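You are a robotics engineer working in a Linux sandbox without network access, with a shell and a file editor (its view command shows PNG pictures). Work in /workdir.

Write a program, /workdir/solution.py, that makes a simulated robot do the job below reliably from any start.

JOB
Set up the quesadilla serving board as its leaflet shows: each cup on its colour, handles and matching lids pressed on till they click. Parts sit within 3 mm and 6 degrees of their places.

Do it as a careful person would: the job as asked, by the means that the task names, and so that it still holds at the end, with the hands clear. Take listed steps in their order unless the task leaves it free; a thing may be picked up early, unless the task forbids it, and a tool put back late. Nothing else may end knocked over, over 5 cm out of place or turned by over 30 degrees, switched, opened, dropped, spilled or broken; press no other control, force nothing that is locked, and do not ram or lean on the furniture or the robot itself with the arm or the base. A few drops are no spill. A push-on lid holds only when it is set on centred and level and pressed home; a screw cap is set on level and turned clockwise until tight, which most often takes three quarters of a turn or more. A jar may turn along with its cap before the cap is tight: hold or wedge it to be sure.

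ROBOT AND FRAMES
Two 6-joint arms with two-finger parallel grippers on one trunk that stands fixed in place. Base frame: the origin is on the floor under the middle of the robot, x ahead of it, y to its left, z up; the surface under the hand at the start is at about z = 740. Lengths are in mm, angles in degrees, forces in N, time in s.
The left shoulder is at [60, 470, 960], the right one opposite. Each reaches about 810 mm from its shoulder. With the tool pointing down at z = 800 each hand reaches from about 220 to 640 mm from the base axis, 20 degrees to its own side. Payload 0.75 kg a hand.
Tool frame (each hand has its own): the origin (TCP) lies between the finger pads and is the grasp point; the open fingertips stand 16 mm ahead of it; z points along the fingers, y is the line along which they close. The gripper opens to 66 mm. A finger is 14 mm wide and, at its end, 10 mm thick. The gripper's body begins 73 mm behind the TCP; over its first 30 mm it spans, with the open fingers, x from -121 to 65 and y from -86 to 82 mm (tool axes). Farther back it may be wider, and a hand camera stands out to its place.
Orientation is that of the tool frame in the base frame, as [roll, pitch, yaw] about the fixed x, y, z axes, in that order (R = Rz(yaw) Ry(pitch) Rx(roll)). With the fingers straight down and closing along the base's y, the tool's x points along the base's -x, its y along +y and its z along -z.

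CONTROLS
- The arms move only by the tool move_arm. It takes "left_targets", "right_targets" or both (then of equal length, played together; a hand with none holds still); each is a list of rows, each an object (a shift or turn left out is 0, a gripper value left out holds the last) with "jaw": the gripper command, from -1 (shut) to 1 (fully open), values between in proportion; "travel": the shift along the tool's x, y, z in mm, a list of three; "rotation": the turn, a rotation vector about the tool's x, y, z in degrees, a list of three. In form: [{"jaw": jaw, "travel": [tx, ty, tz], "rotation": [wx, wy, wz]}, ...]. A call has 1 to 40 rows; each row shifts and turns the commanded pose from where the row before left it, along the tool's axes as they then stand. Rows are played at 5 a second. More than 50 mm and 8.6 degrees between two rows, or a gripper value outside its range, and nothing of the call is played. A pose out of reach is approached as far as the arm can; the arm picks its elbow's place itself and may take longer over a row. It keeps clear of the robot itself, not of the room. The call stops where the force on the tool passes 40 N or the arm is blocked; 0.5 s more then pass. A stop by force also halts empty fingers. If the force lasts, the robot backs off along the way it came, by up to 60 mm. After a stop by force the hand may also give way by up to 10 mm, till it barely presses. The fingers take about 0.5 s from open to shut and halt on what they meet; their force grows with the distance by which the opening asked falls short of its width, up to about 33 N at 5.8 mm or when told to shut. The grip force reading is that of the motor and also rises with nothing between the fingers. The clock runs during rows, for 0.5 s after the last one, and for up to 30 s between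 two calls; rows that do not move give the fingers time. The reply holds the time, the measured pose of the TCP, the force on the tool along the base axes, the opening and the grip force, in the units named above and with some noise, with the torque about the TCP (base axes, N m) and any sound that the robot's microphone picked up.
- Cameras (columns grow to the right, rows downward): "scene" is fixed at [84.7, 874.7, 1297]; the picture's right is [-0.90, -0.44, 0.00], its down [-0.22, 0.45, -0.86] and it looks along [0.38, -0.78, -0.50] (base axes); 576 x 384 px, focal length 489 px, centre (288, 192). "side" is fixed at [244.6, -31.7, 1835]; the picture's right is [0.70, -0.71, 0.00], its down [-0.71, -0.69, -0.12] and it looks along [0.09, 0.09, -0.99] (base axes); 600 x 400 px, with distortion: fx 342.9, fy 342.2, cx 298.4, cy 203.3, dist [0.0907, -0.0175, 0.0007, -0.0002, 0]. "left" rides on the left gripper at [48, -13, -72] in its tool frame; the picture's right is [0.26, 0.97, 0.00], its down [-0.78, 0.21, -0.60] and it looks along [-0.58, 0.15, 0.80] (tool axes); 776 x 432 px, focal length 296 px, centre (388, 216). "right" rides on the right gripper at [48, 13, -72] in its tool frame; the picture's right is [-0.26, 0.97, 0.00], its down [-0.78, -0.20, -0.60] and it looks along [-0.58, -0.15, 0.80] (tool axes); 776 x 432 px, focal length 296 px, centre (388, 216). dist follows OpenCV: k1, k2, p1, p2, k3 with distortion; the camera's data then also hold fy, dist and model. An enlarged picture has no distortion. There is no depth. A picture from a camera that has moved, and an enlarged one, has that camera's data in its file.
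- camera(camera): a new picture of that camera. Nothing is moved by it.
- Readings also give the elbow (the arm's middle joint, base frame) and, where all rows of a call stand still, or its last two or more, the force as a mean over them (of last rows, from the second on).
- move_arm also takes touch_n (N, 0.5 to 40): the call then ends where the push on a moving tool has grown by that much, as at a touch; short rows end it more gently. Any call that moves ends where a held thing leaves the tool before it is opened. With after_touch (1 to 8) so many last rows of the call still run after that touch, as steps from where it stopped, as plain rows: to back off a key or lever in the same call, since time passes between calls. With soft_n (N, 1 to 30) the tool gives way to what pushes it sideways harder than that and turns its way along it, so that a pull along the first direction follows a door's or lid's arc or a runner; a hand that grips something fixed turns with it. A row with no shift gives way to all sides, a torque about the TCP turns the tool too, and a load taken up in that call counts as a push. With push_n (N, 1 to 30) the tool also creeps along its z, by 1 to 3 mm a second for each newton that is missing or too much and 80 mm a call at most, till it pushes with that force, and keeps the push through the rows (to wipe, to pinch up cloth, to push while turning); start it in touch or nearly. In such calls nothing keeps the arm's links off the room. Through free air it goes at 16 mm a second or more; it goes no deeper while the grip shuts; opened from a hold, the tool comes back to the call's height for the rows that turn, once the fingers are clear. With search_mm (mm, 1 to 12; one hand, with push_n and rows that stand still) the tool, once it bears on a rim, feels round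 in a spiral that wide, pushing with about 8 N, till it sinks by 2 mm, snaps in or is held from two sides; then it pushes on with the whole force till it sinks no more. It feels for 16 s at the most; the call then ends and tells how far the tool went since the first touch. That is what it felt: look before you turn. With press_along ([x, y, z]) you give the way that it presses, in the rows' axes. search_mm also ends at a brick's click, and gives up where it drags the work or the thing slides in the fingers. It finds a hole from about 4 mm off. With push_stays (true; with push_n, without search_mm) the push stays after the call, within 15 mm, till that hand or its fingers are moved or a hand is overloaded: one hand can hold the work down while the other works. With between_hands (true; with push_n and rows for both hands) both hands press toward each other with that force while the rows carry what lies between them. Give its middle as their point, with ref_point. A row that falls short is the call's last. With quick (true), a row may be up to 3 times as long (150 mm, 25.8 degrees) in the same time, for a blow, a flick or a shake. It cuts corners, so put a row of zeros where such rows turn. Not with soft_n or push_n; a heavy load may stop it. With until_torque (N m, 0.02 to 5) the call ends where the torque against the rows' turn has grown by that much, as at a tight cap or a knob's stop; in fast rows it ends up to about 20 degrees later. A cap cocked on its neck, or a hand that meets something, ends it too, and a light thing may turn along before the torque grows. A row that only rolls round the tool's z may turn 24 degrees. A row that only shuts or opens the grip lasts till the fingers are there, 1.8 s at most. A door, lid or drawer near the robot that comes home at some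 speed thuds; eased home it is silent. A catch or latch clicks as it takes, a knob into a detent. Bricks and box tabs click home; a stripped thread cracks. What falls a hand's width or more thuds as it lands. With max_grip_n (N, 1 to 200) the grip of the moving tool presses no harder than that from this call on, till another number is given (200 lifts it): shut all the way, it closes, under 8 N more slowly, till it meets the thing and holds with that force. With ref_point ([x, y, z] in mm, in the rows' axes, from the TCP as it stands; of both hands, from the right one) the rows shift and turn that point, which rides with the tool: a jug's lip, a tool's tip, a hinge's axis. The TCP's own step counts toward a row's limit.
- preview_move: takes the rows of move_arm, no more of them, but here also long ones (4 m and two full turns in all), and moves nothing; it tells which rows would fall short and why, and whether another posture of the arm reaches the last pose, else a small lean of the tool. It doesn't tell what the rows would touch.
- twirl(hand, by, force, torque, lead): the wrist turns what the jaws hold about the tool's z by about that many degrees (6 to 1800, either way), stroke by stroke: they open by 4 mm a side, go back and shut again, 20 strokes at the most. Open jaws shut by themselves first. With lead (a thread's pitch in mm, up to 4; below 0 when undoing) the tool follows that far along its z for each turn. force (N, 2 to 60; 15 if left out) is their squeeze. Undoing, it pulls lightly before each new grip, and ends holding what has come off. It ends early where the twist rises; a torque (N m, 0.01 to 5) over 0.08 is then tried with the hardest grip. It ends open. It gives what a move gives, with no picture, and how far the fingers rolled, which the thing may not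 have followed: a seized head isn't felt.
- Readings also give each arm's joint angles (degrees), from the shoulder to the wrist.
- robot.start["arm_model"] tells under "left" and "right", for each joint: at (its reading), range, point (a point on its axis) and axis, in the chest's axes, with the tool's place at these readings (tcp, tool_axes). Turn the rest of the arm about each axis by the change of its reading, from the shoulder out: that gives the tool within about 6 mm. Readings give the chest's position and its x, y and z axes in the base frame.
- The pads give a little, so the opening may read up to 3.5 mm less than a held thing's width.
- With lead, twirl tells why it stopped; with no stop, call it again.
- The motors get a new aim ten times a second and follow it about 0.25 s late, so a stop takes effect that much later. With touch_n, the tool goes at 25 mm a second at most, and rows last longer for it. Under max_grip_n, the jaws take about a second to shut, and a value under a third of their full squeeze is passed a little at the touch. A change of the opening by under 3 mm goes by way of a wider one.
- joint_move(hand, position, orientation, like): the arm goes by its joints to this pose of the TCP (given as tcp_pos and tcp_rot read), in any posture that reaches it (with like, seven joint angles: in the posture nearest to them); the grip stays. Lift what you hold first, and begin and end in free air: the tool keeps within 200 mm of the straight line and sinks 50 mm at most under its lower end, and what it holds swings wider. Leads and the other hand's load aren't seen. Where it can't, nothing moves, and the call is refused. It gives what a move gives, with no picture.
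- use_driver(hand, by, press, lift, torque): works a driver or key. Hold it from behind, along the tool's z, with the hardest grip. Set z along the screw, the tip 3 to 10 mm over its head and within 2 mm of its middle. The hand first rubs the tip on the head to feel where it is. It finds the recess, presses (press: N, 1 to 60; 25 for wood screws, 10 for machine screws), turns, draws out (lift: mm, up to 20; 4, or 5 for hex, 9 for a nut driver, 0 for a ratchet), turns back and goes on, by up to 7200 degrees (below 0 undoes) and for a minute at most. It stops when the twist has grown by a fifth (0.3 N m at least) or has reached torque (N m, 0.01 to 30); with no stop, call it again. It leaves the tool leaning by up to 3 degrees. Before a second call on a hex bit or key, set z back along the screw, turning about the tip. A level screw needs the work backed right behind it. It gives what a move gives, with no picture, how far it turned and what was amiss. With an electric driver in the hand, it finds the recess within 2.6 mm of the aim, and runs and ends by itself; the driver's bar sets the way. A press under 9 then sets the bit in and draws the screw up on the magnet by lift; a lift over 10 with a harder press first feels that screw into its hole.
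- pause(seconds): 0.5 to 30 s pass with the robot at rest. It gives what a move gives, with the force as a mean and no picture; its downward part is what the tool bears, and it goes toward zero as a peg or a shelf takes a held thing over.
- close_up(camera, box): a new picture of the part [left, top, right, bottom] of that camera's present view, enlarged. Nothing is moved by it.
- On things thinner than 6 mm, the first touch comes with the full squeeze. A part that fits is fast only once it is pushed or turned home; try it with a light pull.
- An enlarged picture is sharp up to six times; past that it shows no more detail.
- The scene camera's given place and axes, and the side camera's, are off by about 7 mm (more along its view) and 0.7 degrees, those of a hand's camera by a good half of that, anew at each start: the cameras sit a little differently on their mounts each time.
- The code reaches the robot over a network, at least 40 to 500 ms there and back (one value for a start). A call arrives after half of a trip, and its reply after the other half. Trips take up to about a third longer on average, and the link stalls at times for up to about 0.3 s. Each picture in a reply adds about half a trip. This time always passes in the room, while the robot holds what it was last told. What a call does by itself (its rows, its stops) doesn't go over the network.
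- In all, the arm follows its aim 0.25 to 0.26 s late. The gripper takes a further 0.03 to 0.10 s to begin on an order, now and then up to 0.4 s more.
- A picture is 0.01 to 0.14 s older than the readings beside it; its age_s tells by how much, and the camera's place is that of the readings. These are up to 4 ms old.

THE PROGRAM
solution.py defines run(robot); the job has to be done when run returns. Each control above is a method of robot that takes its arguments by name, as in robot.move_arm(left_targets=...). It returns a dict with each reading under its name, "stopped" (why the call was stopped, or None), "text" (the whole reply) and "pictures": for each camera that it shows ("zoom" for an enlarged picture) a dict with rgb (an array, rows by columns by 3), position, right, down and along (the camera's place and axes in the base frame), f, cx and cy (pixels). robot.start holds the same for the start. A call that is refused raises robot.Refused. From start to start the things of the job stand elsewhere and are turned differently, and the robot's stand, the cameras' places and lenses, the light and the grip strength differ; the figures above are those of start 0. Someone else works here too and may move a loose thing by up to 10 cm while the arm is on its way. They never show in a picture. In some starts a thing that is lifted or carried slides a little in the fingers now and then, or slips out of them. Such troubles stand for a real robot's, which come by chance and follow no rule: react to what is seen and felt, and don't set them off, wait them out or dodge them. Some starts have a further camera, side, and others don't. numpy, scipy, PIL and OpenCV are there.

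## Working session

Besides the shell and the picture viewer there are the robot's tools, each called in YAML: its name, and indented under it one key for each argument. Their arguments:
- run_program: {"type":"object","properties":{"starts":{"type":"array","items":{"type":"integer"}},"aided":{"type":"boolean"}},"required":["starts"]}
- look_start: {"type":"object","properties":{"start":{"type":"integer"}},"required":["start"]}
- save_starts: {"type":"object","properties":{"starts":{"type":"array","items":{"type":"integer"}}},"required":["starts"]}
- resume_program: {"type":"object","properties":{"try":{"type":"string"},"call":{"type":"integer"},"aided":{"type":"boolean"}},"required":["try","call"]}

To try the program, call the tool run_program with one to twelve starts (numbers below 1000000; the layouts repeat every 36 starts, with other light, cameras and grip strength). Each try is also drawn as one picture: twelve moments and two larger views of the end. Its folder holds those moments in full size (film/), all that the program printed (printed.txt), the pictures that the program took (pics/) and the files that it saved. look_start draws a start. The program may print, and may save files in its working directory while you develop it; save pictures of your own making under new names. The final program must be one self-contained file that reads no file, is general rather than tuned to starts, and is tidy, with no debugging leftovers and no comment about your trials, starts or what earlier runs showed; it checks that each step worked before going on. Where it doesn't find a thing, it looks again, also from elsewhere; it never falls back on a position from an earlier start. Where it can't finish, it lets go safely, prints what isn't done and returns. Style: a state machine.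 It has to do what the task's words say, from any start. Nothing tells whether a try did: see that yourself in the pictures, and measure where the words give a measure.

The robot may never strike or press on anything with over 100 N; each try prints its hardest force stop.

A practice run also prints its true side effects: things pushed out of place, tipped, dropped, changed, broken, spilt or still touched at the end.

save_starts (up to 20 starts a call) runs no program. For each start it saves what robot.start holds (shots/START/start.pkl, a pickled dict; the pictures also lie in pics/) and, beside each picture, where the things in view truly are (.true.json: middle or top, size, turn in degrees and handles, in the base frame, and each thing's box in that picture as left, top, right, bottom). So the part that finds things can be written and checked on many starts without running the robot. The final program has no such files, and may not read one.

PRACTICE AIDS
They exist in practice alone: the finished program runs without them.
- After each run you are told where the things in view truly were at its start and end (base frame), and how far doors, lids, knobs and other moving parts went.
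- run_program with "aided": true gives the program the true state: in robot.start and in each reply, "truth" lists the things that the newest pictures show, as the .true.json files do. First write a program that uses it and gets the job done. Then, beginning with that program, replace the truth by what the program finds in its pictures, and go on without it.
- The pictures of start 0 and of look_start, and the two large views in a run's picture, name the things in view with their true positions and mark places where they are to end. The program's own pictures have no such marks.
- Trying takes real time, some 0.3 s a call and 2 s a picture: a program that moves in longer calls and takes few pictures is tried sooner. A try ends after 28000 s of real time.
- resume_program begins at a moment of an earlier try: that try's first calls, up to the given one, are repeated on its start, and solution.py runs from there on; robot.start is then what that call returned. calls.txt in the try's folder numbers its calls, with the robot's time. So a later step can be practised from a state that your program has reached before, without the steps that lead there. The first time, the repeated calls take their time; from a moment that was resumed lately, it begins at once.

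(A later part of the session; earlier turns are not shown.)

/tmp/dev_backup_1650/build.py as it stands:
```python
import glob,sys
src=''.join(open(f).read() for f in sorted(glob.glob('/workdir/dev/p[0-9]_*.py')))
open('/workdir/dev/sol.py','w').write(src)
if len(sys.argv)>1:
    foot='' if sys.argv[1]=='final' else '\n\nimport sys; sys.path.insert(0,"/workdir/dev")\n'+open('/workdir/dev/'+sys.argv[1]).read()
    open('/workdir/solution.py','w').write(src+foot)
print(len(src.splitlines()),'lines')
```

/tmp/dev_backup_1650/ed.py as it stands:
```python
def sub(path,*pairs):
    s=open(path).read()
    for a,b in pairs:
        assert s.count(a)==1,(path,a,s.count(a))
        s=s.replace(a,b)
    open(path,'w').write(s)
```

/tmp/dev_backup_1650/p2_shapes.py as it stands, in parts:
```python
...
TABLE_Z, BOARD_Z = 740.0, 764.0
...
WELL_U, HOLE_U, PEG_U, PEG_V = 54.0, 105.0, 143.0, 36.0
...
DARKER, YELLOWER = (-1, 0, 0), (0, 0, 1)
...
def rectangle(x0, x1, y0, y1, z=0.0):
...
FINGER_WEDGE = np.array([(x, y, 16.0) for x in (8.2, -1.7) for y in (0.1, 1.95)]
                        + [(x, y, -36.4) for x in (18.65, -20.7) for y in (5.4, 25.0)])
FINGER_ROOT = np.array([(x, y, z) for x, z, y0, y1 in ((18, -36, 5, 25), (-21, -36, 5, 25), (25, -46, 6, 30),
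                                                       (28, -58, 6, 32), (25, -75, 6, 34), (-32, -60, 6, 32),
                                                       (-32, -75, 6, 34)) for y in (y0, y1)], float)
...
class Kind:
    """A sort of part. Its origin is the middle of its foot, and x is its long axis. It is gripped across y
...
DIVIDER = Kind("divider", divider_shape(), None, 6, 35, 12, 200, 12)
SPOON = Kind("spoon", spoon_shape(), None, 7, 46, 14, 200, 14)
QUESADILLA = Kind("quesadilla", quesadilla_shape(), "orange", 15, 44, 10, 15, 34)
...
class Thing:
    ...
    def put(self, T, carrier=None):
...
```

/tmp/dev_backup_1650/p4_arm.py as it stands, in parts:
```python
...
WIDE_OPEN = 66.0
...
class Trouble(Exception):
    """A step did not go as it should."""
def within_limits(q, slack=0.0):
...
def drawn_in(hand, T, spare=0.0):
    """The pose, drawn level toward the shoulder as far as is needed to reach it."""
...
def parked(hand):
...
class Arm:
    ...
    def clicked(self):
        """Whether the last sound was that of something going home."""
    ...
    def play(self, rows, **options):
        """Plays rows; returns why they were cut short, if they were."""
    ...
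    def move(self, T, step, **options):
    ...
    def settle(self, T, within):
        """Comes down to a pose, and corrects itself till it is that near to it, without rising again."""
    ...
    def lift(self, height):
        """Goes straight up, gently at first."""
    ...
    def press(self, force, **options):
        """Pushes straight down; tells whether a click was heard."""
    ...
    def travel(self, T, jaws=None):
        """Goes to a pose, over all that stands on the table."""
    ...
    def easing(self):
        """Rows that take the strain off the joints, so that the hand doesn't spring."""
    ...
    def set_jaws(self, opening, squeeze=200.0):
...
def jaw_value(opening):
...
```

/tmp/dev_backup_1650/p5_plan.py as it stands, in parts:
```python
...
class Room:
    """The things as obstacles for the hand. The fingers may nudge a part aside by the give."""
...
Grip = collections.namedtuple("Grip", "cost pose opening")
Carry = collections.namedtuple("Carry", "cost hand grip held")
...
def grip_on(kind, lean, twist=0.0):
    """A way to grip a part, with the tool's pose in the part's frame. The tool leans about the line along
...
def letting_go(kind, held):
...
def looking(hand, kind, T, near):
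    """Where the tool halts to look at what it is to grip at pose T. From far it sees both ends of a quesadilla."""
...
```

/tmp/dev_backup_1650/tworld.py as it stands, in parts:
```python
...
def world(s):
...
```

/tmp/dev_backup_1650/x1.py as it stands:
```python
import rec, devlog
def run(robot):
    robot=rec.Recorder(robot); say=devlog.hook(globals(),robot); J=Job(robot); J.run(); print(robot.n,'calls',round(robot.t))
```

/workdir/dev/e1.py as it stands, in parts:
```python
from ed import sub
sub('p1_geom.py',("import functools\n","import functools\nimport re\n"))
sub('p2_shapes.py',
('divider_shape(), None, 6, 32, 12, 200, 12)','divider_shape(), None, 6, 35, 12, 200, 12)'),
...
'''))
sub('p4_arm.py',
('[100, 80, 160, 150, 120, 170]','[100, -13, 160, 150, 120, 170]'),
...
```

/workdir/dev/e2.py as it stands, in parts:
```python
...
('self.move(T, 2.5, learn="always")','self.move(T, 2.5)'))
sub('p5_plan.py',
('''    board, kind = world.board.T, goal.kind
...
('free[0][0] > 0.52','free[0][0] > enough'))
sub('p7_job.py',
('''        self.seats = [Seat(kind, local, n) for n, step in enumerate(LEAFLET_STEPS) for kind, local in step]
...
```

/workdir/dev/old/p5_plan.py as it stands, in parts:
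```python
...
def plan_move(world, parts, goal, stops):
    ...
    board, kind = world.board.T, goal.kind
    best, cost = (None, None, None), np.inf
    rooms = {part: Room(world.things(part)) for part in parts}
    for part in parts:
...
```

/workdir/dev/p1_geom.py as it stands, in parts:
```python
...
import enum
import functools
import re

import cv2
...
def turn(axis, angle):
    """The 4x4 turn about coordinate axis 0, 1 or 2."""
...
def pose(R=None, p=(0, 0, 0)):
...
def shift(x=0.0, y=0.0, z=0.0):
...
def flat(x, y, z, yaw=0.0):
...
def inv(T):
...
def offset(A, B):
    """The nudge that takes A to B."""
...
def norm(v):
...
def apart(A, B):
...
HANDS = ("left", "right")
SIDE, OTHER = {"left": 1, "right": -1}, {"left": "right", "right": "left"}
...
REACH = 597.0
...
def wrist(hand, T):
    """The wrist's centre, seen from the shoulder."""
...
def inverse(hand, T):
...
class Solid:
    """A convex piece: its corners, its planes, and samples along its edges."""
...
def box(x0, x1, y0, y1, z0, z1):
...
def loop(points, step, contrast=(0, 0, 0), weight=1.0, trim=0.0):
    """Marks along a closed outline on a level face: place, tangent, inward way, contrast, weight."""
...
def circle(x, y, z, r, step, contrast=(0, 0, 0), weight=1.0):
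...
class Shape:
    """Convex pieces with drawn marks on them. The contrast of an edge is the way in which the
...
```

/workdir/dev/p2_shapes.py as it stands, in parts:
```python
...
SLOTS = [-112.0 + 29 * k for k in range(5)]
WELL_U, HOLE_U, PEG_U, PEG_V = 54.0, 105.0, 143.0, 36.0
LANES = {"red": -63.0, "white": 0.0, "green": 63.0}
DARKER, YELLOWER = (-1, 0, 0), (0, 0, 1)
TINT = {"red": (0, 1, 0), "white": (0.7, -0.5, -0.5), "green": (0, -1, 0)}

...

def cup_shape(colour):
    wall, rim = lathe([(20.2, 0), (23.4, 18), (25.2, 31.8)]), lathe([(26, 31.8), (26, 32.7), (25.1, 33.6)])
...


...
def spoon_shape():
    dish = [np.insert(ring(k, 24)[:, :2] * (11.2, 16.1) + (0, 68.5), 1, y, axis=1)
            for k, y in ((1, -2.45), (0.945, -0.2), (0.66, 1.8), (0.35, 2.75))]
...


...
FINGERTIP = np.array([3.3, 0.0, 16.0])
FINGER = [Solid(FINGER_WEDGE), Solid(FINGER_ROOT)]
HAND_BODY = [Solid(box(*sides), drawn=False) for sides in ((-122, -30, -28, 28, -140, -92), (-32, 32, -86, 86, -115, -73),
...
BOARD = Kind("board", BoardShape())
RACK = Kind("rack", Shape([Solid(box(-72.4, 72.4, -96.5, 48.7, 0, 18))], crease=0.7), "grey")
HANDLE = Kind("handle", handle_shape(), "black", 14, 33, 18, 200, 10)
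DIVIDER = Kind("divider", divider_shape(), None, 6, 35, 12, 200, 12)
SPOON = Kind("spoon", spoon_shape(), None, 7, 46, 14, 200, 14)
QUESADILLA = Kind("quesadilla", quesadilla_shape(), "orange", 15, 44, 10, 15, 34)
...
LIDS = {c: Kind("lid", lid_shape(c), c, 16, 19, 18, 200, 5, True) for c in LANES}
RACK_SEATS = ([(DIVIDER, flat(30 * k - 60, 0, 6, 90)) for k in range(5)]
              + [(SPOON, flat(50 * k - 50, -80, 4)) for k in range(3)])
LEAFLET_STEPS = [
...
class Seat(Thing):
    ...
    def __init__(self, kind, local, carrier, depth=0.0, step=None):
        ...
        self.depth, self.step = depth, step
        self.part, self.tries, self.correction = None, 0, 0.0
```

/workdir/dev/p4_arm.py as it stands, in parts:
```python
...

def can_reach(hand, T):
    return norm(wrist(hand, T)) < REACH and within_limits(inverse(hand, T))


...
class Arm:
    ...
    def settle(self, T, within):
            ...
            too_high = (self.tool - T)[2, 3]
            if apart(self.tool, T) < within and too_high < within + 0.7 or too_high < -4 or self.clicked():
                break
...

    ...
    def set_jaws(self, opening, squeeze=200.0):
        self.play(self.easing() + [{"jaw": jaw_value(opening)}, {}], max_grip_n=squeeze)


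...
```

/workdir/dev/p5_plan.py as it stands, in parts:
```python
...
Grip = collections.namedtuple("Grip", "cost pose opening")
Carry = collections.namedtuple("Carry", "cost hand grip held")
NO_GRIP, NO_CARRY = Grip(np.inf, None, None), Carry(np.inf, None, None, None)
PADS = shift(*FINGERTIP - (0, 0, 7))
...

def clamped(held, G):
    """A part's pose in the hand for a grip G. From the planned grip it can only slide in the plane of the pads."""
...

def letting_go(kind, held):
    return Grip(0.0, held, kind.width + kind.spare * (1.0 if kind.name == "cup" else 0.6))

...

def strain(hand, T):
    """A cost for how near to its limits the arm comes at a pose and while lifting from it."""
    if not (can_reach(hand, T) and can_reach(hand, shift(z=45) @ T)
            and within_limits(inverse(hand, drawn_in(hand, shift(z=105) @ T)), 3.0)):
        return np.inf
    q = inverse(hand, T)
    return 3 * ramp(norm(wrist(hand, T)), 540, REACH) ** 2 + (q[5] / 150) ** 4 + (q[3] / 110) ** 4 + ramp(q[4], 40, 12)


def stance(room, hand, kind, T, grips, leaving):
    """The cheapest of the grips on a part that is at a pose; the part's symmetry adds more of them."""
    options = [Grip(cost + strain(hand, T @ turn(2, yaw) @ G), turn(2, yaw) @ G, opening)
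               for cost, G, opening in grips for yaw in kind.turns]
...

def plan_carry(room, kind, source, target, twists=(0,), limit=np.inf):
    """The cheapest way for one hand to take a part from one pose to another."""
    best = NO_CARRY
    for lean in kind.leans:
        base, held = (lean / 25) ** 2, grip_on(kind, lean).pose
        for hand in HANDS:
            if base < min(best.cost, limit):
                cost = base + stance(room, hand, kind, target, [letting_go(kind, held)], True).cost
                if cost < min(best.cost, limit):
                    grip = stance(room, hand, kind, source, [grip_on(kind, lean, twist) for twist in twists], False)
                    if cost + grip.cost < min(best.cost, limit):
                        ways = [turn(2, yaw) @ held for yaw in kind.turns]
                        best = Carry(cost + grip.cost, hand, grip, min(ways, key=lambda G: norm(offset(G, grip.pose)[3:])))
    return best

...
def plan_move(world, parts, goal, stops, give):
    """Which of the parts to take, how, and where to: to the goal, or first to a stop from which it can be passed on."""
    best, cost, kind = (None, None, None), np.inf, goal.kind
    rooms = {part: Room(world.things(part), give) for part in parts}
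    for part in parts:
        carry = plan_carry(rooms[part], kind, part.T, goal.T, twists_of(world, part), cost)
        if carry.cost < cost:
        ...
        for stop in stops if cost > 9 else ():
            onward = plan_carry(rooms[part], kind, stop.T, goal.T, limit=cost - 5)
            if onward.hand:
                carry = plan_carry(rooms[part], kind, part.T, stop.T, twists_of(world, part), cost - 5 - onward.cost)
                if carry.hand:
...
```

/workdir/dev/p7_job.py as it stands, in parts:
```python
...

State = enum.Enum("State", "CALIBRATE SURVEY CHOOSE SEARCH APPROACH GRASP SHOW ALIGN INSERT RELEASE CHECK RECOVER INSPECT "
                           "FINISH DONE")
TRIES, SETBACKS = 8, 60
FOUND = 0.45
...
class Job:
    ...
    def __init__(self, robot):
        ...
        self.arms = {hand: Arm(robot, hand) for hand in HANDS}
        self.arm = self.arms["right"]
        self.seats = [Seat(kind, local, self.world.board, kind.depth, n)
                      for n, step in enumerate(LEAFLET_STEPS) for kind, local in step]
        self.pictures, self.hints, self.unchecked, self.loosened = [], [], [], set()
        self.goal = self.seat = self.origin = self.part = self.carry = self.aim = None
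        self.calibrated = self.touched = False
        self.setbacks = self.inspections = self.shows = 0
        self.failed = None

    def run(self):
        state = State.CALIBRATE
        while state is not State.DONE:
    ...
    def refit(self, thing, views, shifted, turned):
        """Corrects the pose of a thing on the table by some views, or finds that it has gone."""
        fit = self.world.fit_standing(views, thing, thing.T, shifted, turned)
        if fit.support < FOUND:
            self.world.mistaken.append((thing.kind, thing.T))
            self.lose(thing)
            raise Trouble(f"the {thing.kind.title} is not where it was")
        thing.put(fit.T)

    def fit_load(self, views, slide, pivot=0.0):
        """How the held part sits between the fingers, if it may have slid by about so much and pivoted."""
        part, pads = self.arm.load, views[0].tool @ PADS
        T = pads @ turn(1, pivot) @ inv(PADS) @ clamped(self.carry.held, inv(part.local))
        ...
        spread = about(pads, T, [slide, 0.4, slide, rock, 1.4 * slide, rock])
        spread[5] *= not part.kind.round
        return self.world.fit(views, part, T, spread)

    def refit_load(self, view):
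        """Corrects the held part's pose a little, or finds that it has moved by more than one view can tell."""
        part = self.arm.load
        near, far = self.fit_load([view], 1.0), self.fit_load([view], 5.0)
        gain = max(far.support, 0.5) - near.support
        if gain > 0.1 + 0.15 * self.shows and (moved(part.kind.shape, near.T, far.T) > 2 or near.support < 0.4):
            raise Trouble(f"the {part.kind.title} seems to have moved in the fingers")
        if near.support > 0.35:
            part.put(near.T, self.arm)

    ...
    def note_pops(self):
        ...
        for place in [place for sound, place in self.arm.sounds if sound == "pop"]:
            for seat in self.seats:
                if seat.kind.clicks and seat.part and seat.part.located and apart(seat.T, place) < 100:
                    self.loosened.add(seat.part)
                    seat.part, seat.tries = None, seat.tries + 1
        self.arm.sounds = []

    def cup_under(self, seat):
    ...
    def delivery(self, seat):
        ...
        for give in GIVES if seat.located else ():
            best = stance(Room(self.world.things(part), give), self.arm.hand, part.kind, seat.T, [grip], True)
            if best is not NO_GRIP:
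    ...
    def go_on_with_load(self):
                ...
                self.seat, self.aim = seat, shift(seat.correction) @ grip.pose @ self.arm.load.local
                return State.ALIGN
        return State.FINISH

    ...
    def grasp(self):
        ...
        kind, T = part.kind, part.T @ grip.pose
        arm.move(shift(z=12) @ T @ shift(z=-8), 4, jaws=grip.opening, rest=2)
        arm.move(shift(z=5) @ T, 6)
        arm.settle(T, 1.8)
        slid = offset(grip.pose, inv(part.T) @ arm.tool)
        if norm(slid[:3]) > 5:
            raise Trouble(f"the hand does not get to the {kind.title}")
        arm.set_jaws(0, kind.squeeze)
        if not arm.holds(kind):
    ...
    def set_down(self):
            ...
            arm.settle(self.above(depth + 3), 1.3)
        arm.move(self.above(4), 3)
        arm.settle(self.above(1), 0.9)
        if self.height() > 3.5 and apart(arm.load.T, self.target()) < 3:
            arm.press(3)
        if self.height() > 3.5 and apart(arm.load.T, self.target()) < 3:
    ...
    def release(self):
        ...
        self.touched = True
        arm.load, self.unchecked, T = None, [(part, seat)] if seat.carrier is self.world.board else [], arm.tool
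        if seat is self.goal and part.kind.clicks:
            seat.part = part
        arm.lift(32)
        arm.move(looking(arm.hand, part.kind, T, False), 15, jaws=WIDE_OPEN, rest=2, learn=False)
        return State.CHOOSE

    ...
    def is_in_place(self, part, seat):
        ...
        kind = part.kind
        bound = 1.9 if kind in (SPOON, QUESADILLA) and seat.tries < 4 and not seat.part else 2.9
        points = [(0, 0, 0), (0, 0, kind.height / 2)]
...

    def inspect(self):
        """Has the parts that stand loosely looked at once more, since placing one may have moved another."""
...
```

View /tmp/m.png

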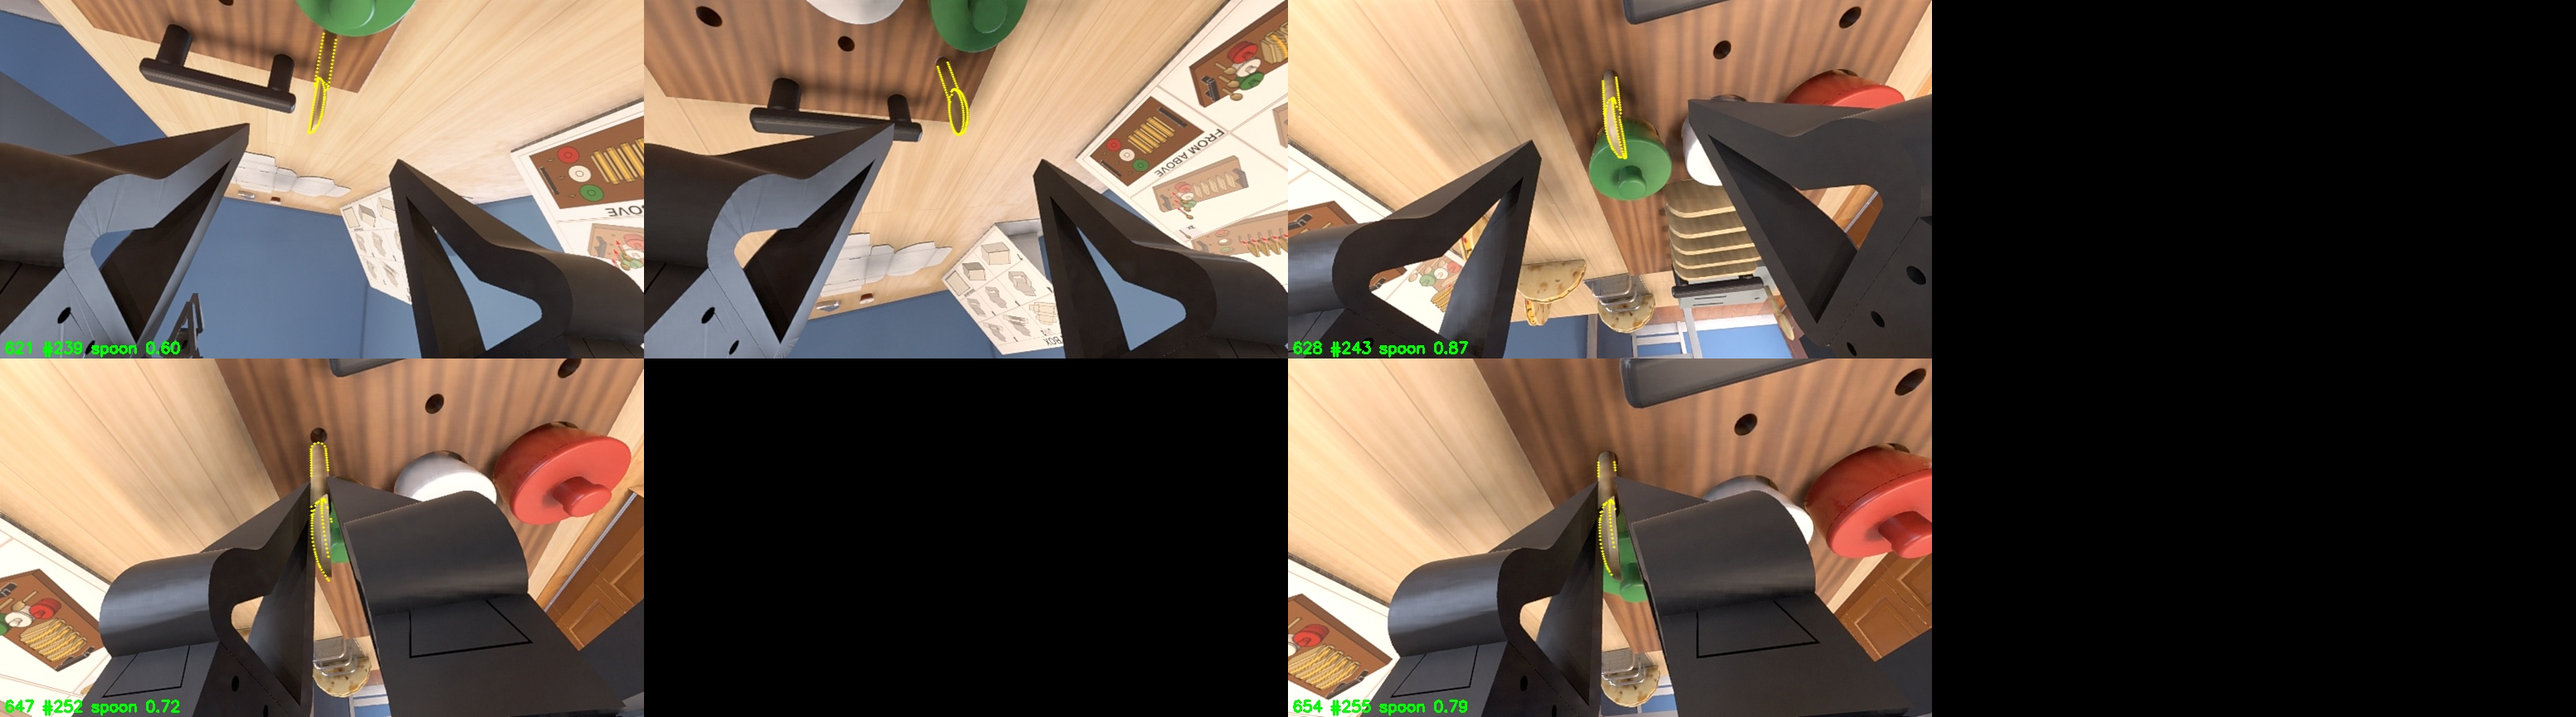

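```bash
cd /workdir/dev; rm -rf /tmp/dev_backup_1750; cp -r /workdir/dev /tmp/dev_backup_1750; cat > /tmp/e.py <<'EOF'
from ed import sub
sub('p2_shapes.py',
('FINGER = [Solid(FINGER_WEDGE), Solid(FINGER_ROOT)]',
 'FINGER = [Solid(np.vstack([FINGER_WEDGE, box(-3.7, 10.3, 0, 10, 15, 16)])), Solid(FINGER_ROOT)]'),
('''RACK = Kind("rack", Shape([Solid(box(-72.4, 72.4, -96.5, 48.7, 0, 18))], crease=0.7), "grey")''',
 '''RACK = Kind("rack", rack_shape(), "grey")'''),
('''def cup_shape(colour):''','''def rack_shape():
    slots = [loop(rectangle(x - 3.6, x + 3.6, -25.6, 25.6, 18), 3, DARKER, 0.6, trim=1) for x in RACK_SLOTS]
    holes = [circle(x, RACK_HOLE_Y, 18, 4.8, 2, DARKER, 0.6) for x in RACK_HOLES]
    return Shape([Solid(box(-72.4, 72.4, -96.5, 48.7, 0, 18))], slots + holes, crease=0.7)


def cup_shape(colour):'''),
('''WELL_U, HOLE_U, PEG_U, PEG_V = 54.0, 105.0, 143.0, 36.0
''','''WELL_U, HOLE_U, PEG_U, PEG_V = 54.0, 105.0, 143.0, 36.0
RACK_SLOTS, RACK_HOLES, RACK_HOLE_Y = (-60, -30, 0, 30, 60), (-50, 0, 50), -80
DISH_Z = 68.5
'''),
('''RACK_SEATS = ([(DIVIDER, flat(30 * k - 60, 0, 6, 90)) for k in range(5)]
              + [(SPOON, flat(50 * k - 50, -80, 4)) for k in range(3)])''',
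 '''RACK_SEATS = [(DIVIDER, flat(x, 0, 6, 90)) for x in RACK_SLOTS] + [(SPOON, flat(x, RACK_HOLE_Y, 4)) for x in RACK_HOLES]'''),
('(11.2, 16.1) + (0, 68.5)','(11.2, 16.1) + (0, DISH_Z)'),
('None, 7, 46, 14, 200, 14)','None, 7, 46, 24, 22, 14)'),
('''self.part, self.tries, self.correction = None, 0, 0.0''','''self.part, self.tries, self.correction, self.attempts = None, 0, 0.0, []'''),
)
sub('p4_arm.py',
('''def can_reach(hand, T):
    return norm(wrist(hand, T)) < REACH and within_limits(inverse(hand, T))''',
'''def can_reach(hand, T, slack=0.0):
    return norm(wrist(hand, T)) < REACH + slack and within_limits(inverse(hand, T), slack)'''),
('''if apart(self.tool, T) < within and too_high < within + 0.7 or too_high < -4 or self.clicked():''',
 '''if apart(self.tool, T) < within and too_high < within + 0.7 or abs(too_high) > 4.5 or self.clicked():'''),
('''        self.play(self.easing() + [{"jaw": jaw_value(opening)}, {}], max_grip_n=squeeze)''',
'''        """A stop by force halts the jaws too, and then they are told again."""
        for _ in range(3):
            if not self.play(self.easing() + [{"jaw": jaw_value(opening)}, {}], max_grip_n=squeeze):
                break'''),
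)
sub('p5_plan.py',
('''Carry = collections.namedtuple("Carry", "cost hand grip held")
NO_GRIP, NO_CARRY = Grip(np.inf, None, None), Carry(np.inf, None, None, None)''',
'''Carry = collections.namedtuple("Carry", "cost hand lean grip held")
NO_GRIP, NO_CARRY = Grip(np.inf, None, None), Carry(np.inf, None, None, None, None)'''),
('''def clamped(held, G):''','''def grips_on(kind, lean, twists):
    """The ways to take a part. A quesadilla that stands between others leaves room for a narrow opening only."""
    grips = [grip_on(kind, lean, twist) for twist in twists]
    return grips + [Grip(1.0, grips[0].pose, letting_go(kind, None).opening)] * (kind is QUESADILLA)


def clamped(held, G):'''),
('''kind.width + kind.spare * (1.0 if kind.name == "cup" else 0.6))''','''kind.width + kind.spare * {"cup": 1.0, "spoon": 1.0, "quesadilla": 0.45}.get(kind.name, 0.6))'''),
('''def strain(hand, T):''','''def strain(hand, T, slack=0.0):'''),
('''    if not (can_reach(hand, T) and can_reach(hand, shift(z=45) @ T)
            and within_limits(inverse(hand, drawn_in(hand, shift(z=105) @ T)), 3.0)):''',
'''    if not (can_reach(hand, T, slack) and can_reach(hand, shift(z=45) @ T, slack)
            and within_limits(inverse(hand, drawn_in(hand, shift(z=105) @ T)), 3.0 + slack)):'''),
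('''    return 3 * ramp(norm(wrist(hand, T)), 540, REACH) ** 2 + (q[5] / 150) ** 4 + (q[3] / 110) ** 4 + ramp(q[4], 40, 12)''',
'''    return (3 * ramp(norm(wrist(hand, T)), 540, REACH) ** 2 + 2 * ramp(q[1], -19, -13) ** 2
            + (q[3] / 110) ** 4 + ramp(q[4], 40, 12) + (q[5] / 150) ** 4)'''),
('''def stance(room, hand, kind, T, grips, leaving):''','''def stance(room, hand, kind, T, grips, leaving, slack=0.0):'''),
('''strain(hand, T @ turn(2, yaw) @ G), turn''','''strain(hand, T @ turn(2, yaw) @ G, slack), turn'''),
('''def plan_carry(room, kind, source, target, twists=(0,), limit=np.inf):
    """The cheapest way for one hand to take a part from one pose to another."""
    best = NO_CARRY
    for lean in kind.leans:
        base, held = (lean / 25) ** 2, grip_on(kind, lean).pose
        for hand in HANDS:
            if base < min(best.cost, limit):
                cost = base + stance(room, hand, kind, target, [letting_go(kind, held)], True).cost
                if cost < min(best.cost, limit):
                    grip = stance(room, hand, kind, source, [grip_on(kind, lean, twist) for twist in twists], False)
                    if cost + grip.cost < min(best.cost, limit):
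                        ways = [turn(2, yaw) @ held for yaw in kind.turns]
                        best = Carry(cost + grip.cost, hand, grip, min(ways, key=lambda G: norm(offset(G, grip.pose)[3:])))
    return best''',
'''def plan_carry(room, source, seat, twists=(0,), limit=np.inf):
    """The cheapest way for one hand to take a part from a pose to a seat. Ways that were tried before cost more."""
    best, kind = NO_CARRY, seat.kind
    for lean, hand in itertools.product(kind.leans, HANDS):
        cost = (lean / 25) ** 2 + sum(1.5 for way in seat.attempts[1:] if way.hand == hand and abs(way.lean - lean) < 12)
        held = grip_on(kind, lean).pose
        if cost < min(best.cost, limit):
            cost += stance(room, hand, kind, seat.T, [letting_go(kind, held)], True).cost
        if cost < min(best.cost, limit):
            grip = stance(room, hand, kind, source, grips_on(kind, lean, twists), False)
            if cost + grip.cost < min(best.cost, limit):
                held = min((turn(2, yaw) @ held for yaw in kind.turns), key=lambda G: norm(offset(G, grip.pose)[3:]))
                best = Carry(cost + grip.cost, hand, lean, grip, held)
    return best'''),
('''    best, cost, kind = (None, None, None), np.inf, goal.kind
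''','''    best, cost = (None, None, None), np.inf
'''),
('plan_carry(rooms[part], kind, part.T, goal.T, twists_of','plan_carry(rooms[part], part.T, goal, twists_of'),
('plan_carry(rooms[part], kind, stop.T, goal.T, limit','plan_carry(rooms[part], stop.T, goal, limit'),
('plan_carry(rooms[part], kind, part.T, stop.T, twists_of','plan_carry(rooms[part], part.T, stop, twists_of'),
)
sub('p1_geom.py',('import functools\n','import functools\nimport itertools\n'))
sub('p7_job.py',
('''State = enum.Enum("State", "CALIBRATE SURVEY CHOOSE SEARCH APPROACH GRASP SHOW ALIGN INSERT RELEASE CHECK RECOVER INSPECT "
                           "FINISH DONE")''',
'''State = enum.Enum("State", "CALIBRATE SURVEY CHOOSE SEARCH APPROACH GRASP SHOW ALIGN INSERT RELEASE SQUARE WITHDRAW CHECK "
                           "RECOVER SET_ASIDE INSPECT FINISH DONE")'''),
('''        fit = self.world.fit_standing(views, thing, thing.T, shifted, turned)
        if fit.support < FOUND:
            self.world.mistaken.append((thing.kind, thing.T))
            self.lose(thing)
            raise Trouble(f"the {thing.kind.title} is not where it was")
        thing.put(fit.T)''',
'''        fit = self.world.fit_standing(views, thing, thing.T, shifted, turned)
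        if fit.support > FOUND:
            thing.put(fit.T)
        elif shifted > 2 or fit.seen > 30:
            self.world.mistaken.append((thing.kind, thing.T))
            self.lose(thing)
            raise Trouble(f"the {thing.kind.title} is not where it was")'''),
('''        spread[5] *= not part.kind.round
        return self.world.fit(views, part, T, spread)''',
'''        spread[5] *= not part.kind.round
        if part.kind is not SPOON:
            return self.world.fit(views, part, T, spread)
        fit = self.world.fit(views, part, T, np.c_[spread, (0, 0, 0, 0, 0, 6)])
        fit.T = fit.T @ turn(2, -offset(T, fit.T)[5])
        return fit'''),
('''        """How the held part sits between the fingers, if it may have slid by about so much and pivoted."""''',
'''        """How the held part sits between the fingers, if it may have slid by about so much and pivoted.
        A spoon may also have spun on its stem, which doesn't matter till it stands."""'''),
('''        """Corrects the held part's pose a little, or finds that it has moved by more than one view can tell."""
        part = self.arm.load
        near, far = self.fit_load([view], 1.0), self.fit_load([view], 5.0)
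        gain = max(far.support, 0.5) - near.support
        if gain > 0.1 + 0.15 * self.shows and (moved(part.kind.shape, near.T, far.T) > 2 or near.support < 0.4):
            raise Trouble(f"the {part.kind.title} seems to have moved in the fingers")
        if near.support > 0.35:
            part.put(near.T, self.arm)''',
'''        """Corrects the held part's pose. How a spoon or a cup has slid is more than one view can tell."""
        part = self.arm.load
        near, far = self.fit_load([view], 1.0), self.fit_load([view], 5.0)
        vague = part.kind.name in ("spoon", "cup")
        fit = far if far.support > max(near.support + 0.1 + 0.15 * vague * self.shows, 0.5) else near
        if vague and moved(part.kind.shape, near.T, fit.T) > 2 or fit.support < 0.4 - 0.15 * self.shows:
            raise Trouble(f"the {part.kind.title} seems to have moved in the fingers")
        if fit.support > 0.35:
            part.put(fit.T, self.arm)'''),
('''self.arm.hand, part.kind, seat.T, [grip], True)''','''self.arm.hand, part.kind, seat.T, [grip], True, 2.5)'''),
('''                return State.ALIGN
        return State.FINISH''','''                return State.ALIGN
        return State.SET_ASIDE'''),
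('''        arm.move(shift(z=12) @ T @ shift(z=-8), 4, jaws=grip.opening, rest=2)
        arm.move(shift(z=5) @ T, 6)
        arm.settle(T, 1.8)
        slid = offset(grip.pose, inv(part.T) @ arm.tool)
        if norm(slid[:3]) > 5:
            raise Trouble(f"the hand does not get to the {kind.title}")
        arm.set_jaws(0, kind.squeeze)''',
'''        self.seat.attempts.append(self.carry)
        arm.move(shift(z=12) @ T @ shift(z=-8), 4, jaws=grip.opening, rest=2)
        if grip.opening < kind.width + 8:
            arm.settle(shift(z=10) @ T @ shift(z=-7), 0.8)
        arm.move(shift(z=5) @ T, 4, learn=False)
        if (arm.tool - T)[2, 3] < 9.5:
            arm.settle(T, 1.8)
        if norm((arm.tool - T)[:3, 3]) > 5:
            raise Trouble(f"the hand does not get to the {kind.title}")
        arm.set_jaws(0, kind.squeeze)
        slid = offset(grip.pose, inv(part.T) @ arm.tool)'''),
('''        arm.move(self.above(4), 3)
        arm.settle(self.above(1), 0.9)''','''        arm.move(self.above(4), 3)
        if depth:
            self.sight(0.7, 0.4)
        arm.settle(self.above(1), 0.9)'''),
('''        arm.load, self.unchecked, T = None, [(part, seat)] if seat.carrier is self.world.board else [], arm.tool
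        if seat is self.goal and part.kind.clicks:
            seat.part = part
        arm.lift(32)
        arm.move(looking(arm.hand, part.kind, T, False), 15, jaws=WIDE_OPEN, rest=2, learn=False)
        return State.CHOOSE''',
'''        arm.load, self.unchecked = None, [(part, seat)] if seat.carrier is self.world.board else []
        if seat is self.goal and part.kind.clicks:
            seat.part = part
        return State.SQUARE if part.kind is SPOON and seat is self.goal else State.WITHDRAW

    def square(self):
        """Pinches a standing spoon's dish for a moment, which turns it the right way."""
        arm, T = self.arm, self.target() @ shift(z=DISH_Z - SPOON.grip_z) @ self.carry.held
        arm.lift(DISH_Z - SPOON.grip_z + 8)
        arm.settle(T, 1.3)
        arm.set_jaws(0, 10)
        arm.set_jaws(letting_go(SPOON, None).opening)
        return State.WITHDRAW

    def withdraw(self):
        arm, T = self.arm, self.arm.tool
        arm.lift(32)
        arm.move(looking(arm.hand, self.seat.kind, T, False), 15, jaws=WIDE_OPEN, rest=2, learn=False)
        return State.CHOOSE'''),
('''bound = 1.9 if kind in (SPOON, QUESADILLA) and seat.tries < 4 and not seat.part else 2.9''',
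 '''bound = 1.9 if kind is QUESADILLA and seat.tries < 4 and not seat.part else 2.9'''),
('''    def inspect(self):''','''    def set_aside(self):
        """Stands the held part on a free spot of the table, near the robot."""
        arm, part = self.arm, self.arm.load
        spots = [flat(270, y * SIDE[arm.hand], TABLE_Z, yaw) for y in range(0, 401, 50) for yaw in range(0, 360, 45)]
        room = Room(self.world.things(part), GIVES[-1])
        costs = [np.inf if not self.world.is_free(part, spot) else
                 stance(room, arm.hand, part.kind, spot, [letting_go(part.kind, inv(part.local))], True).cost for spot in spots]
        spot = spots[int(np.argmin(costs))]
        arm.travel(shift(z=15) @ min((spot @ turn(2, yaw) @ inv(part.local) for yaw in part.kind.turns),
                                     key=lambda T: strain(arm.hand, T)))
        arm.press(3)
        arm.set_jaws(letting_go(part.kind, None).opening)
        self.lose(part)
        arm.load = None
        arm.lift(60)
        return State.CHOOSE

    def inspect(self):'''),
('''        arm = self.arm
        for seat in self.seats:
            if not seat.part:
                print(f"Not done: a {seat.kind.title} is not in its place.")
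        if arm.load:
            for _ in range(4):
                arm.press(3)
            arm.set_jaws(arm.opening + 12)
            arm.load = None
            arm.lift(40)
        arm.travel(parked(arm.hand))''','''        for seat in self.seats:
            if not seat.part:
                print(f"Not done: a {seat.kind.title} is not in its place.")
        if self.arm.load:
            self.set_aside()
        self.arm.travel(parked(self.arm.hand))'''),
)
EOF
python /tmp/e.py 2>&1 || (cp /tmp/e.py e.py; python e.py); python build.py x1.py; cat mock.py | head -150
```

```text
Traceback (most recent call last):
  File "/tmp/e.py", line 1, in <module>
    from ed import sub
ModuleNotFoundError: No module named 'ed'
1854 lines
"dev only: a crude stand-in for the robot, to exercise the program's logic"
import sys,os,time; sys.path.insert(0,'/workdir/dev')
import numpy as np, cv2, data, sol as S
from sol import *
COL={'board':(150,95,60),'rack':(150,155,155),'handle':(45,45,48),'divider':(175,145,95),'spoon':(200,160,110),'quesadilla':(228,185,120),'red':(205,50,45),'green':(70,150,70),'white':(245,245,243)}
CLEAR={'divider':1.4,'spoon':1.4,'cup':3.5,'handle':1.4,'lid':1.6}
class Obj:
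    def __init__(s,kind,T): s.kind,s.T,s.fast,s.hand,s.inside=kind,T,False,None,None
def paint(o,p,n,ray):
    k=o.kind; c=np.tile(np.array(COL[k.colour if k.round else k.name],'f4'),(len(p),1)); u,v=p[:,0],p[:,1]; top=n[:,2]>.99
    if k is BOARD:
        for x in SLOTS: c[top&(abs(u-x)<3.6)&(abs(v)<25.6)]*=.35
        q=p+ray*(-9.6/np.minimum(ray[:,2:],-1e-3))
        for col,y in LANES.items():
            c[top&(np.hypot(u-HOLE_U,v-y)<4.8)]*=.35; w=top&(np.hypot(u-WELL_U,v-y)<24); c[w]*=.7
            c[w&(np.hypot(q[:,0]-WELL_U,q[:,1]-y)<14)]=COL[col]
    if k.name=='cup': c[top&(np.hypot(u,v)<22.8)]*=.72
    if k is QUESADILLA: c[(abs(v)<4.8)&(n[:,2]>-.5)]=(240,165,45)
    return c
class Mock:
    class Refused(Exception): pass
    def __init__(s,start,seed=0,slips=(),moves=(),lying=.5,slides=()):
        s.rng=rng=np.random.default_rng(seed*100+start); T=data.truth(start); b=[t for t in T if 'board' in t['name']][0]
        s.board=Obj(BOARD,flat(*b['centre'][:2],764,b['yaw']))
        d=np.array([t['centre'][:2]+[t['yaw']] for t in T if t['name']=='divider']).mean(0); s.rack=Obj(RACK,flat(d[0],d[1],740,d[2]))
        s.objs=[s.board,s.rack]+[Obj(k,s.rack.T@l) for k,l in RACK_SEATS]
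        for t in T:
            if t['name']=='toasted quesadilla': s.objs.append(Obj(QUESADILLA,flat(*t['centre'][:2],t['foot_top_z'][0],t['yaw']+90)))
            for n,c in (('salsa','red'),('sour','white'),('guac','green')):
                if t['name'].startswith(n): s.objs.append(Obj(CUPS[c],flat(*t['centre'][:2],740)))
        for k in [HANDLE,HANDLE,*LIDS.values()]:
            while True:
                P=flat(rng.uniform(290,640),b['centre'][1]-rng.uniform(0,430),740-5*0,rng.uniform(0,360))
                if s.roomy(k,P,38): s.objs.append(Obj(k,P)); break
        s.cal={h:Calibration(h) for h in HANDS}; s.q={};s.cmd={};s.op={};s.wander={};s.load={h:None for h in HANDS};s.sag={}
        for h in HANDS:
            s.cal[h].values=np.r_[rng.normal(size=6)*Calibration.SPREAD[:6]*.7,np.zeros(6)]; s.cal[h].mount=nudge(nominal_mount(h),np.r_[rng.normal(size=3)*2,rng.normal(size=3)*.2])
            s.cmd[h]=flat(400,250*SIDE[h],1010)@pose(DOWN); s.q[h]=inverse(h,s.cmd[h]); s.op[h]=66.; s.wander[h]=np.zeros(6); s.sag[h]=rng.uniform(-.5,0)
        s.heard=[]; s.n=0; s.lifts=0; s.slips=dict(slips); s.slides=dict(slides); s.moves=dict(moves); s.lying=lying; s.notes=[]; s.t=0; s.slip_at=None; s.start=s.reply()
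        y,x=np.mgrid[:432,:776]; s.rays=np.dstack([(x-387.5)/296,(y-215.5)/296,np.ones(x.shape)]).astype('f4')
    def note(s,*a):
        t=' '.join(map(str,a))
        if not s.notes or s.notes[-1][1]!=t: s.notes.append((s.n,t)); print('   mock',s.n,t,flush=True)
    def roomy(s,k,P,gap,*out):
        pts=apply(P,k.shape.skin[::3])[:,:2]
        for o in s.objs:
            if o in out or o.hand: continue
            if o.kind in (BOARD,RACK):
                if o.kind.shape.solids[0].depth(apply(inv(o.T),np.c_[pts,0*pts[:,0]+750])).min()<gap: return False
            elif apart(o.T,P)<330 and np.linalg.norm(apply(o.T,o.kind.shape.skin[::5])[None,:,:2]-pts[:,None],axis=2).min()<gap: return False
        return True
    def true(s,h): return s.cal[h].true(forward(h,s.q[h]))
    def reply(s,stopped=None):
        r={'stopped':stopped,'text':'\n'.join(['heard: '+', '.join(s.heard)] if s.heard else []),'time_s':s.n}; s.heard=[]
        for h in HANDS:
            T=forward(h,s.q[h]); r|={h+'_tcp_pos':T[:3,3].round(1),h+'_tcp_rot':Rotation.from_matrix(T[:3,:3]).as_euler('xyz',degrees=True).round(1),h+'_opening':round(s.op[h],1),h+'_joint angles':[0]*7,h+'_contact_force':[0,0,0],h+'_grip_force':0}
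        return r
    def seats(s,k):
        out=[s.board.T@l for st in LEAFLET_STEPS for kk,l in st if kk.name==k.name and k.name in CLEAR and k.name!='lid']+[s.rack.T@l for kk,l in RACK_SEATS if kk is k]
        return out+[o.T@shift(z=28.5) for o in s.objs if k.name=='lid' and o.kind.name=='cup' and lean_of(o.T)<8]
    def contact(s,o,T):
        "the shift that keeps a part out of what is under it"
        k=o.kind
        for P in s.seats(k) if lean_of(T)<12 else ():
            d=(P-T)[:3,3]; r=norm(d[:2])
            if r<12 and d[2]>-k.depth:
                if r<CLEAR[k.name] or o.inside:
                    o.inside=True; push=np.r_[d[:2]*max(0,1-(2 if k.name=='cup' else .5)/max(r,1e-6)),max(0,d[2]+(k.clicks and not o.fast))]
                    if k.clicks and not o.fast and d[2]>2: o.fast=True; s.heard.append('snap')
                    if o.fast: push[2]=d[2]
                    return push
                return np.array([0,0,d[2]+k.depth])
        if o.fast: return min(((P-T)[:3,3] for P in s.seats(k)),key=norm)
        o.inside=False; pts=apply(T,k.shape.corners); floor=np.full(len(pts),740.)
        for b,z in ((s.board,764),(s.rack,758)): floor[b.kind.shape.solids[0].depth(apply(inv(b.T),np.c_[pts[:,:2],0*floor+750]))<0]=z
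        return np.array([0,0,max(0,(floor-pts[:,2]).max())])
    def step(s,h):
        c=inverse(h,s.cmd[h]); s.wander[h]=.8*s.wander[h]+.6*s.rng.normal(size=6)*[.06,.15,.2,.1,.12,.1]
        lever=norm(wrist(h,s.cmd[h])[:2])/500
        lo=np.array([-.15,s.sag[h]-2.2*lever,-.75,-.15,-.25,-.2])+s.wander[h]; hi=np.array([.15,s.sag[h],0,.2,.25,.2])+s.wander[h]
        s.q[h]=c-np.clip(c-s.q[h],lo,hi); s.comply(h)
    def comply(s,h):
        o=s.load[h]; T=s.true(h)
        if o:
            d=s.contact(o,T@o.rel[h])
            if d.any(): s.q[h]=inverse(h,s.cal[h].reading(shift(*d)@T)); T=s.true(h)
            if sum(x is o for x in s.load.values())==1: o.T=T@o.rel[h]
            if s.lifts in s.slides and o.T[2,3]>835:
                x,z,a=s.slides.pop(s.lifts); o.rel[h]=PADS@shift(x,0,z)@turn(1,a)@inv(PADS)@o.rel[h]; s.note('SLIDE',o.kind.title,x,z,a)
            if s.slip_at is not None and o.T[2,3]>s.slip_at: s.slip_at=None; s.note('SLIP',o.kind.title); s.drop(h,True)
        s.watch(h,T)
    def watch(s,h,T):
        hand=Shape(fingers(round(s.op[h])).solids+HAND_BODY); held=s.load[h]
        if apply(T,hand.corners)[:,2].min()<739: s.note('HIT table by',h)
        for o in s.objs:
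            if o is held or norm((o.T-T)[:3,3])>300: continue
            p=apply(inv(T)@o.T,o.kind.shape.skin); d=min(x.depth(p).min() for x in hand.solids)
            if o.kind in (BOARD,RACK): d=min(d,o.kind.shape.solids[0].depth(apply(inv(o.T)@T,hand.corners)).min())
            if d<-1.5: s.note('HIT',o.kind.title,'by',h,'hand')
            if held and o.kind not in (BOARD,RACK) and (held.kind.name,o.kind.name)!=('lid','cup') and apart(o.T,held.T)<120:
                p=apply(inv(o.T)@held.T,held.kind.shape.skin)
                if min(x.depth(p).min() for x in o.kind.shape.solids)<-1.5: s.note('HIT',o.kind.title,'by held',held.kind.title)
    def drop(s,h,slip=False):
        o=s.load[h]; s.load[h]=None; s.op[h]=.1 if slip else s.op[h]
        if o in s.load.values(): return
        o.hand=None; k=o.kind
        if o.fast: return
        if slip:
            down=s.rng.random()<s.lying and not k.round
            for i in range(200):
                P=flat(*(o.T[:2,3]+s.rng.normal(size=2)*(15+i)),800,yaw_of(o.T)+s.rng.normal()*20)@turn(0,s.rng.choice([90,-90]) if down or k in (SPOON,DIVIDER) else 0)
                if s.roomy(k,P,4,o): break
            o.T=P
        elif lean_of(o.T)<12: o.T=flat(*o.T[:3,3],yaw_of(o.T))
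        z=o.T[2,3]
        for _ in range(300):
            o.T=shift(z=-1)@o.T; d=s.contact(o,o.T); o.T=shift(*d)@o.T
            if d[2]>0: break
        if slip: s.note('lands',o.T[:3,3].round(),'lean',round(lean_of(o.T)))
        elif z-o.T[2,3]>8: s.note('FELL',k.title,round(z-o.T[2,3]))
    def jaws(s,h,w):
        T=s.true(h)
        if s.load[h]:
            if w>s.op[h]+1: s.drop(h); s.op[h]=w
            return
        for o in s.objs[2:] if w<s.op[h] else ():
            if norm((o.T-T)[:3,3])>120: continue
            g=np.mgrid[-2:8.5:2.5,-s.op[h]/2:s.op[h]/2:.25,4:16.5:2].reshape(3,-1).T; p=apply(inv(o.T)@T,g); y=g[np.min([x.depth(p) for x in o.kind.shape.solids],0)<0,1]
            if len(y) and np.ptp(y)>w:
                rel=inv(T)@o.T; rel=shift(y=-(y.min()+y.max())/2)@rel; width=np.ptp(y)
                if abs(rel[1,1])>.6 and o.kind in (HANDLE,DIVIDER,QUESADILLA):
                    a=np.cross(rel[:3,1],[0,np.sign(rel[1,1]),0]); rel=PADS@pose(rot(unit(a)*np.arcsin(min(1,norm(a)))/RAD))@inv(PADS)@rel; rel[1,3]=0; width=o.kind.width
                o.rel=getattr(o,'rel',{})|{h:rel}; o.hand=h; s.load[h]=o; s.op[h]=max(width-1.2,2); s.lifts+=1; o.inside=o.inside or any(norm((P-o.T)[:3,3])<3 for P in s.seats(o.kind))
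                if s.lifts in s.slips: s.slip_at=o.T[2,3]+s.slips[s.lifts]
                return
        s.op[h]=max(w,.1)
    def move_arm(s,left_targets=None,right_targets=None,push_n=None,press_along=None,search_mm=None,max_grip_n=None,**k):
        s.n+=1; h='left' if left_targets else 'right'; rows=left_targets or right_targets; assert 1<=len(rows)<=40; short=False
        for r in rows: assert norm(r.get('travel',0))<=50 and norm(r.get('rotation',0))<=8.6,r
        for r in rows:
            s.cmd[h]=nudge(s.cmd[h],np.r_[r.get('travel',[0,0,0]),r.get('rotation',[0,0,0])]); q=inverse(h,s.cmd[h])
            short|=norm(wrist(h,s.cmd[h]))>605.8 or q[1]>-8.7 or q[4]>126 or max(abs(q[3]),abs(q[5]))>175
            s.step(h)
            if 'jaw' in r: s.jaws(h,(r['jaw']+1)*33)
        stopped=None
        if push_n:
            o=s.load[h]; searched=False
            for _ in range(80):
                z=s.true(h)[2,3]; s.q[h]=inverse(h,shift(z=-(4 if push_n>10 and o and o.inside else 1))@forward(h,s.q[h])); s.comply(h)
                if s.true(h)[2,3]>z-.05:
```

```bash
cd /workdir/dev; cat > e.py <<'EOF'
from ed import sub
s=open('p7_job.py').read()
a=s.index('        spots = [flat(270'); b=s.index('        arm.press(3)\n        arm.set_jaws(letting_go(part.kind, None).opening)\n        self.lose(part)')
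s=s[:a]+'''        room, grip = Room(self.world.things(part), GIVES[-1]), letting_go(part.kind, inv(part.local))
        spots = [flat(x, y, TABLE_Z, yaw) for x in (300, 400, 500) for y in range(-200, 451, 50) for yaw in range(0, 360, 45)]
        poses = [spot @ grip.pose for spot in spots if self.world.is_free(part, spot)]
        arm.travel(shift(z=12) @ min(poses, key=lambda T: strain(arm.hand, T) + room.crowding(T, WIDE_OPEN)))
'''+s[b:]
s=s.replace('''        arm.press(3)
        arm.set_jaws(letting_go(part.kind, None).opening)
        self.lose(part)''','''        arm.press(3)
        arm.set_jaws(grip.opening)
        self.lose(part)''').replace("Stands the held part on a free spot of the table, near the robot.","Stands the held part on a free spot of the table.")
open('p7_job.py','w').write(s)
sub('mock.py',("    if k.name=='cup': c[top","""    if k is RACK:
        for x in RACK_SLOTS: c[top&(abs(u-x)<3.6)&(abs(v)<25.6)]*=.45
        for x in RACK_HOLES: c[top&(np.hypot(u-x,v+80)<4.8)]*=.45
    if k.name=='cup': c[top"""))
EOF
python e.py; python build.py x1.py; export OMP_NUM_THREADS=1; (timeout 500 python mock.py 3 > /tmp/m3.txt 2>&1 & timeout 500 python mock.py 15 'seed=1,slides={18:(2,6,3)}' > /tmp/m15.txt 2>&1; wait); tail -12 /tmp/m3.txt | cut -c1-200; tail -12 /tmp/m15.txt | cut -c1-200
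```

```text
1851 lines
425 INSERT: the green lid did not click
start 3 {} DONE 813 calls 112s
643 INSERT: the spoon does not go down into its place
709 CHOOSE: no way found to bring a quesadilla to its place
710 CHOOSE: no way found to bring a quesadilla to its place
711 CHOOSE: no way found to bring a quesadilla to its place
712 CHOOSE: no way found to bring a quesadilla to its place
713 CHOOSE: no way found to bring a quesadilla to its place
714 CHOOSE: no way found to bring a quesadilla to its place
715 CHOOSE: no way found to bring a quesadilla to its place
716 CHOOSE: no way found to bring a quesadilla to its place
755 GRASP: the hand does not get to the quesadilla
847 Not done: a quesadilla is not in its place.
start 15 {'seed': 1, 'slides': {18: (2, 6, 3)}} ['quesadilla 28.1'] 848 calls 127s
```

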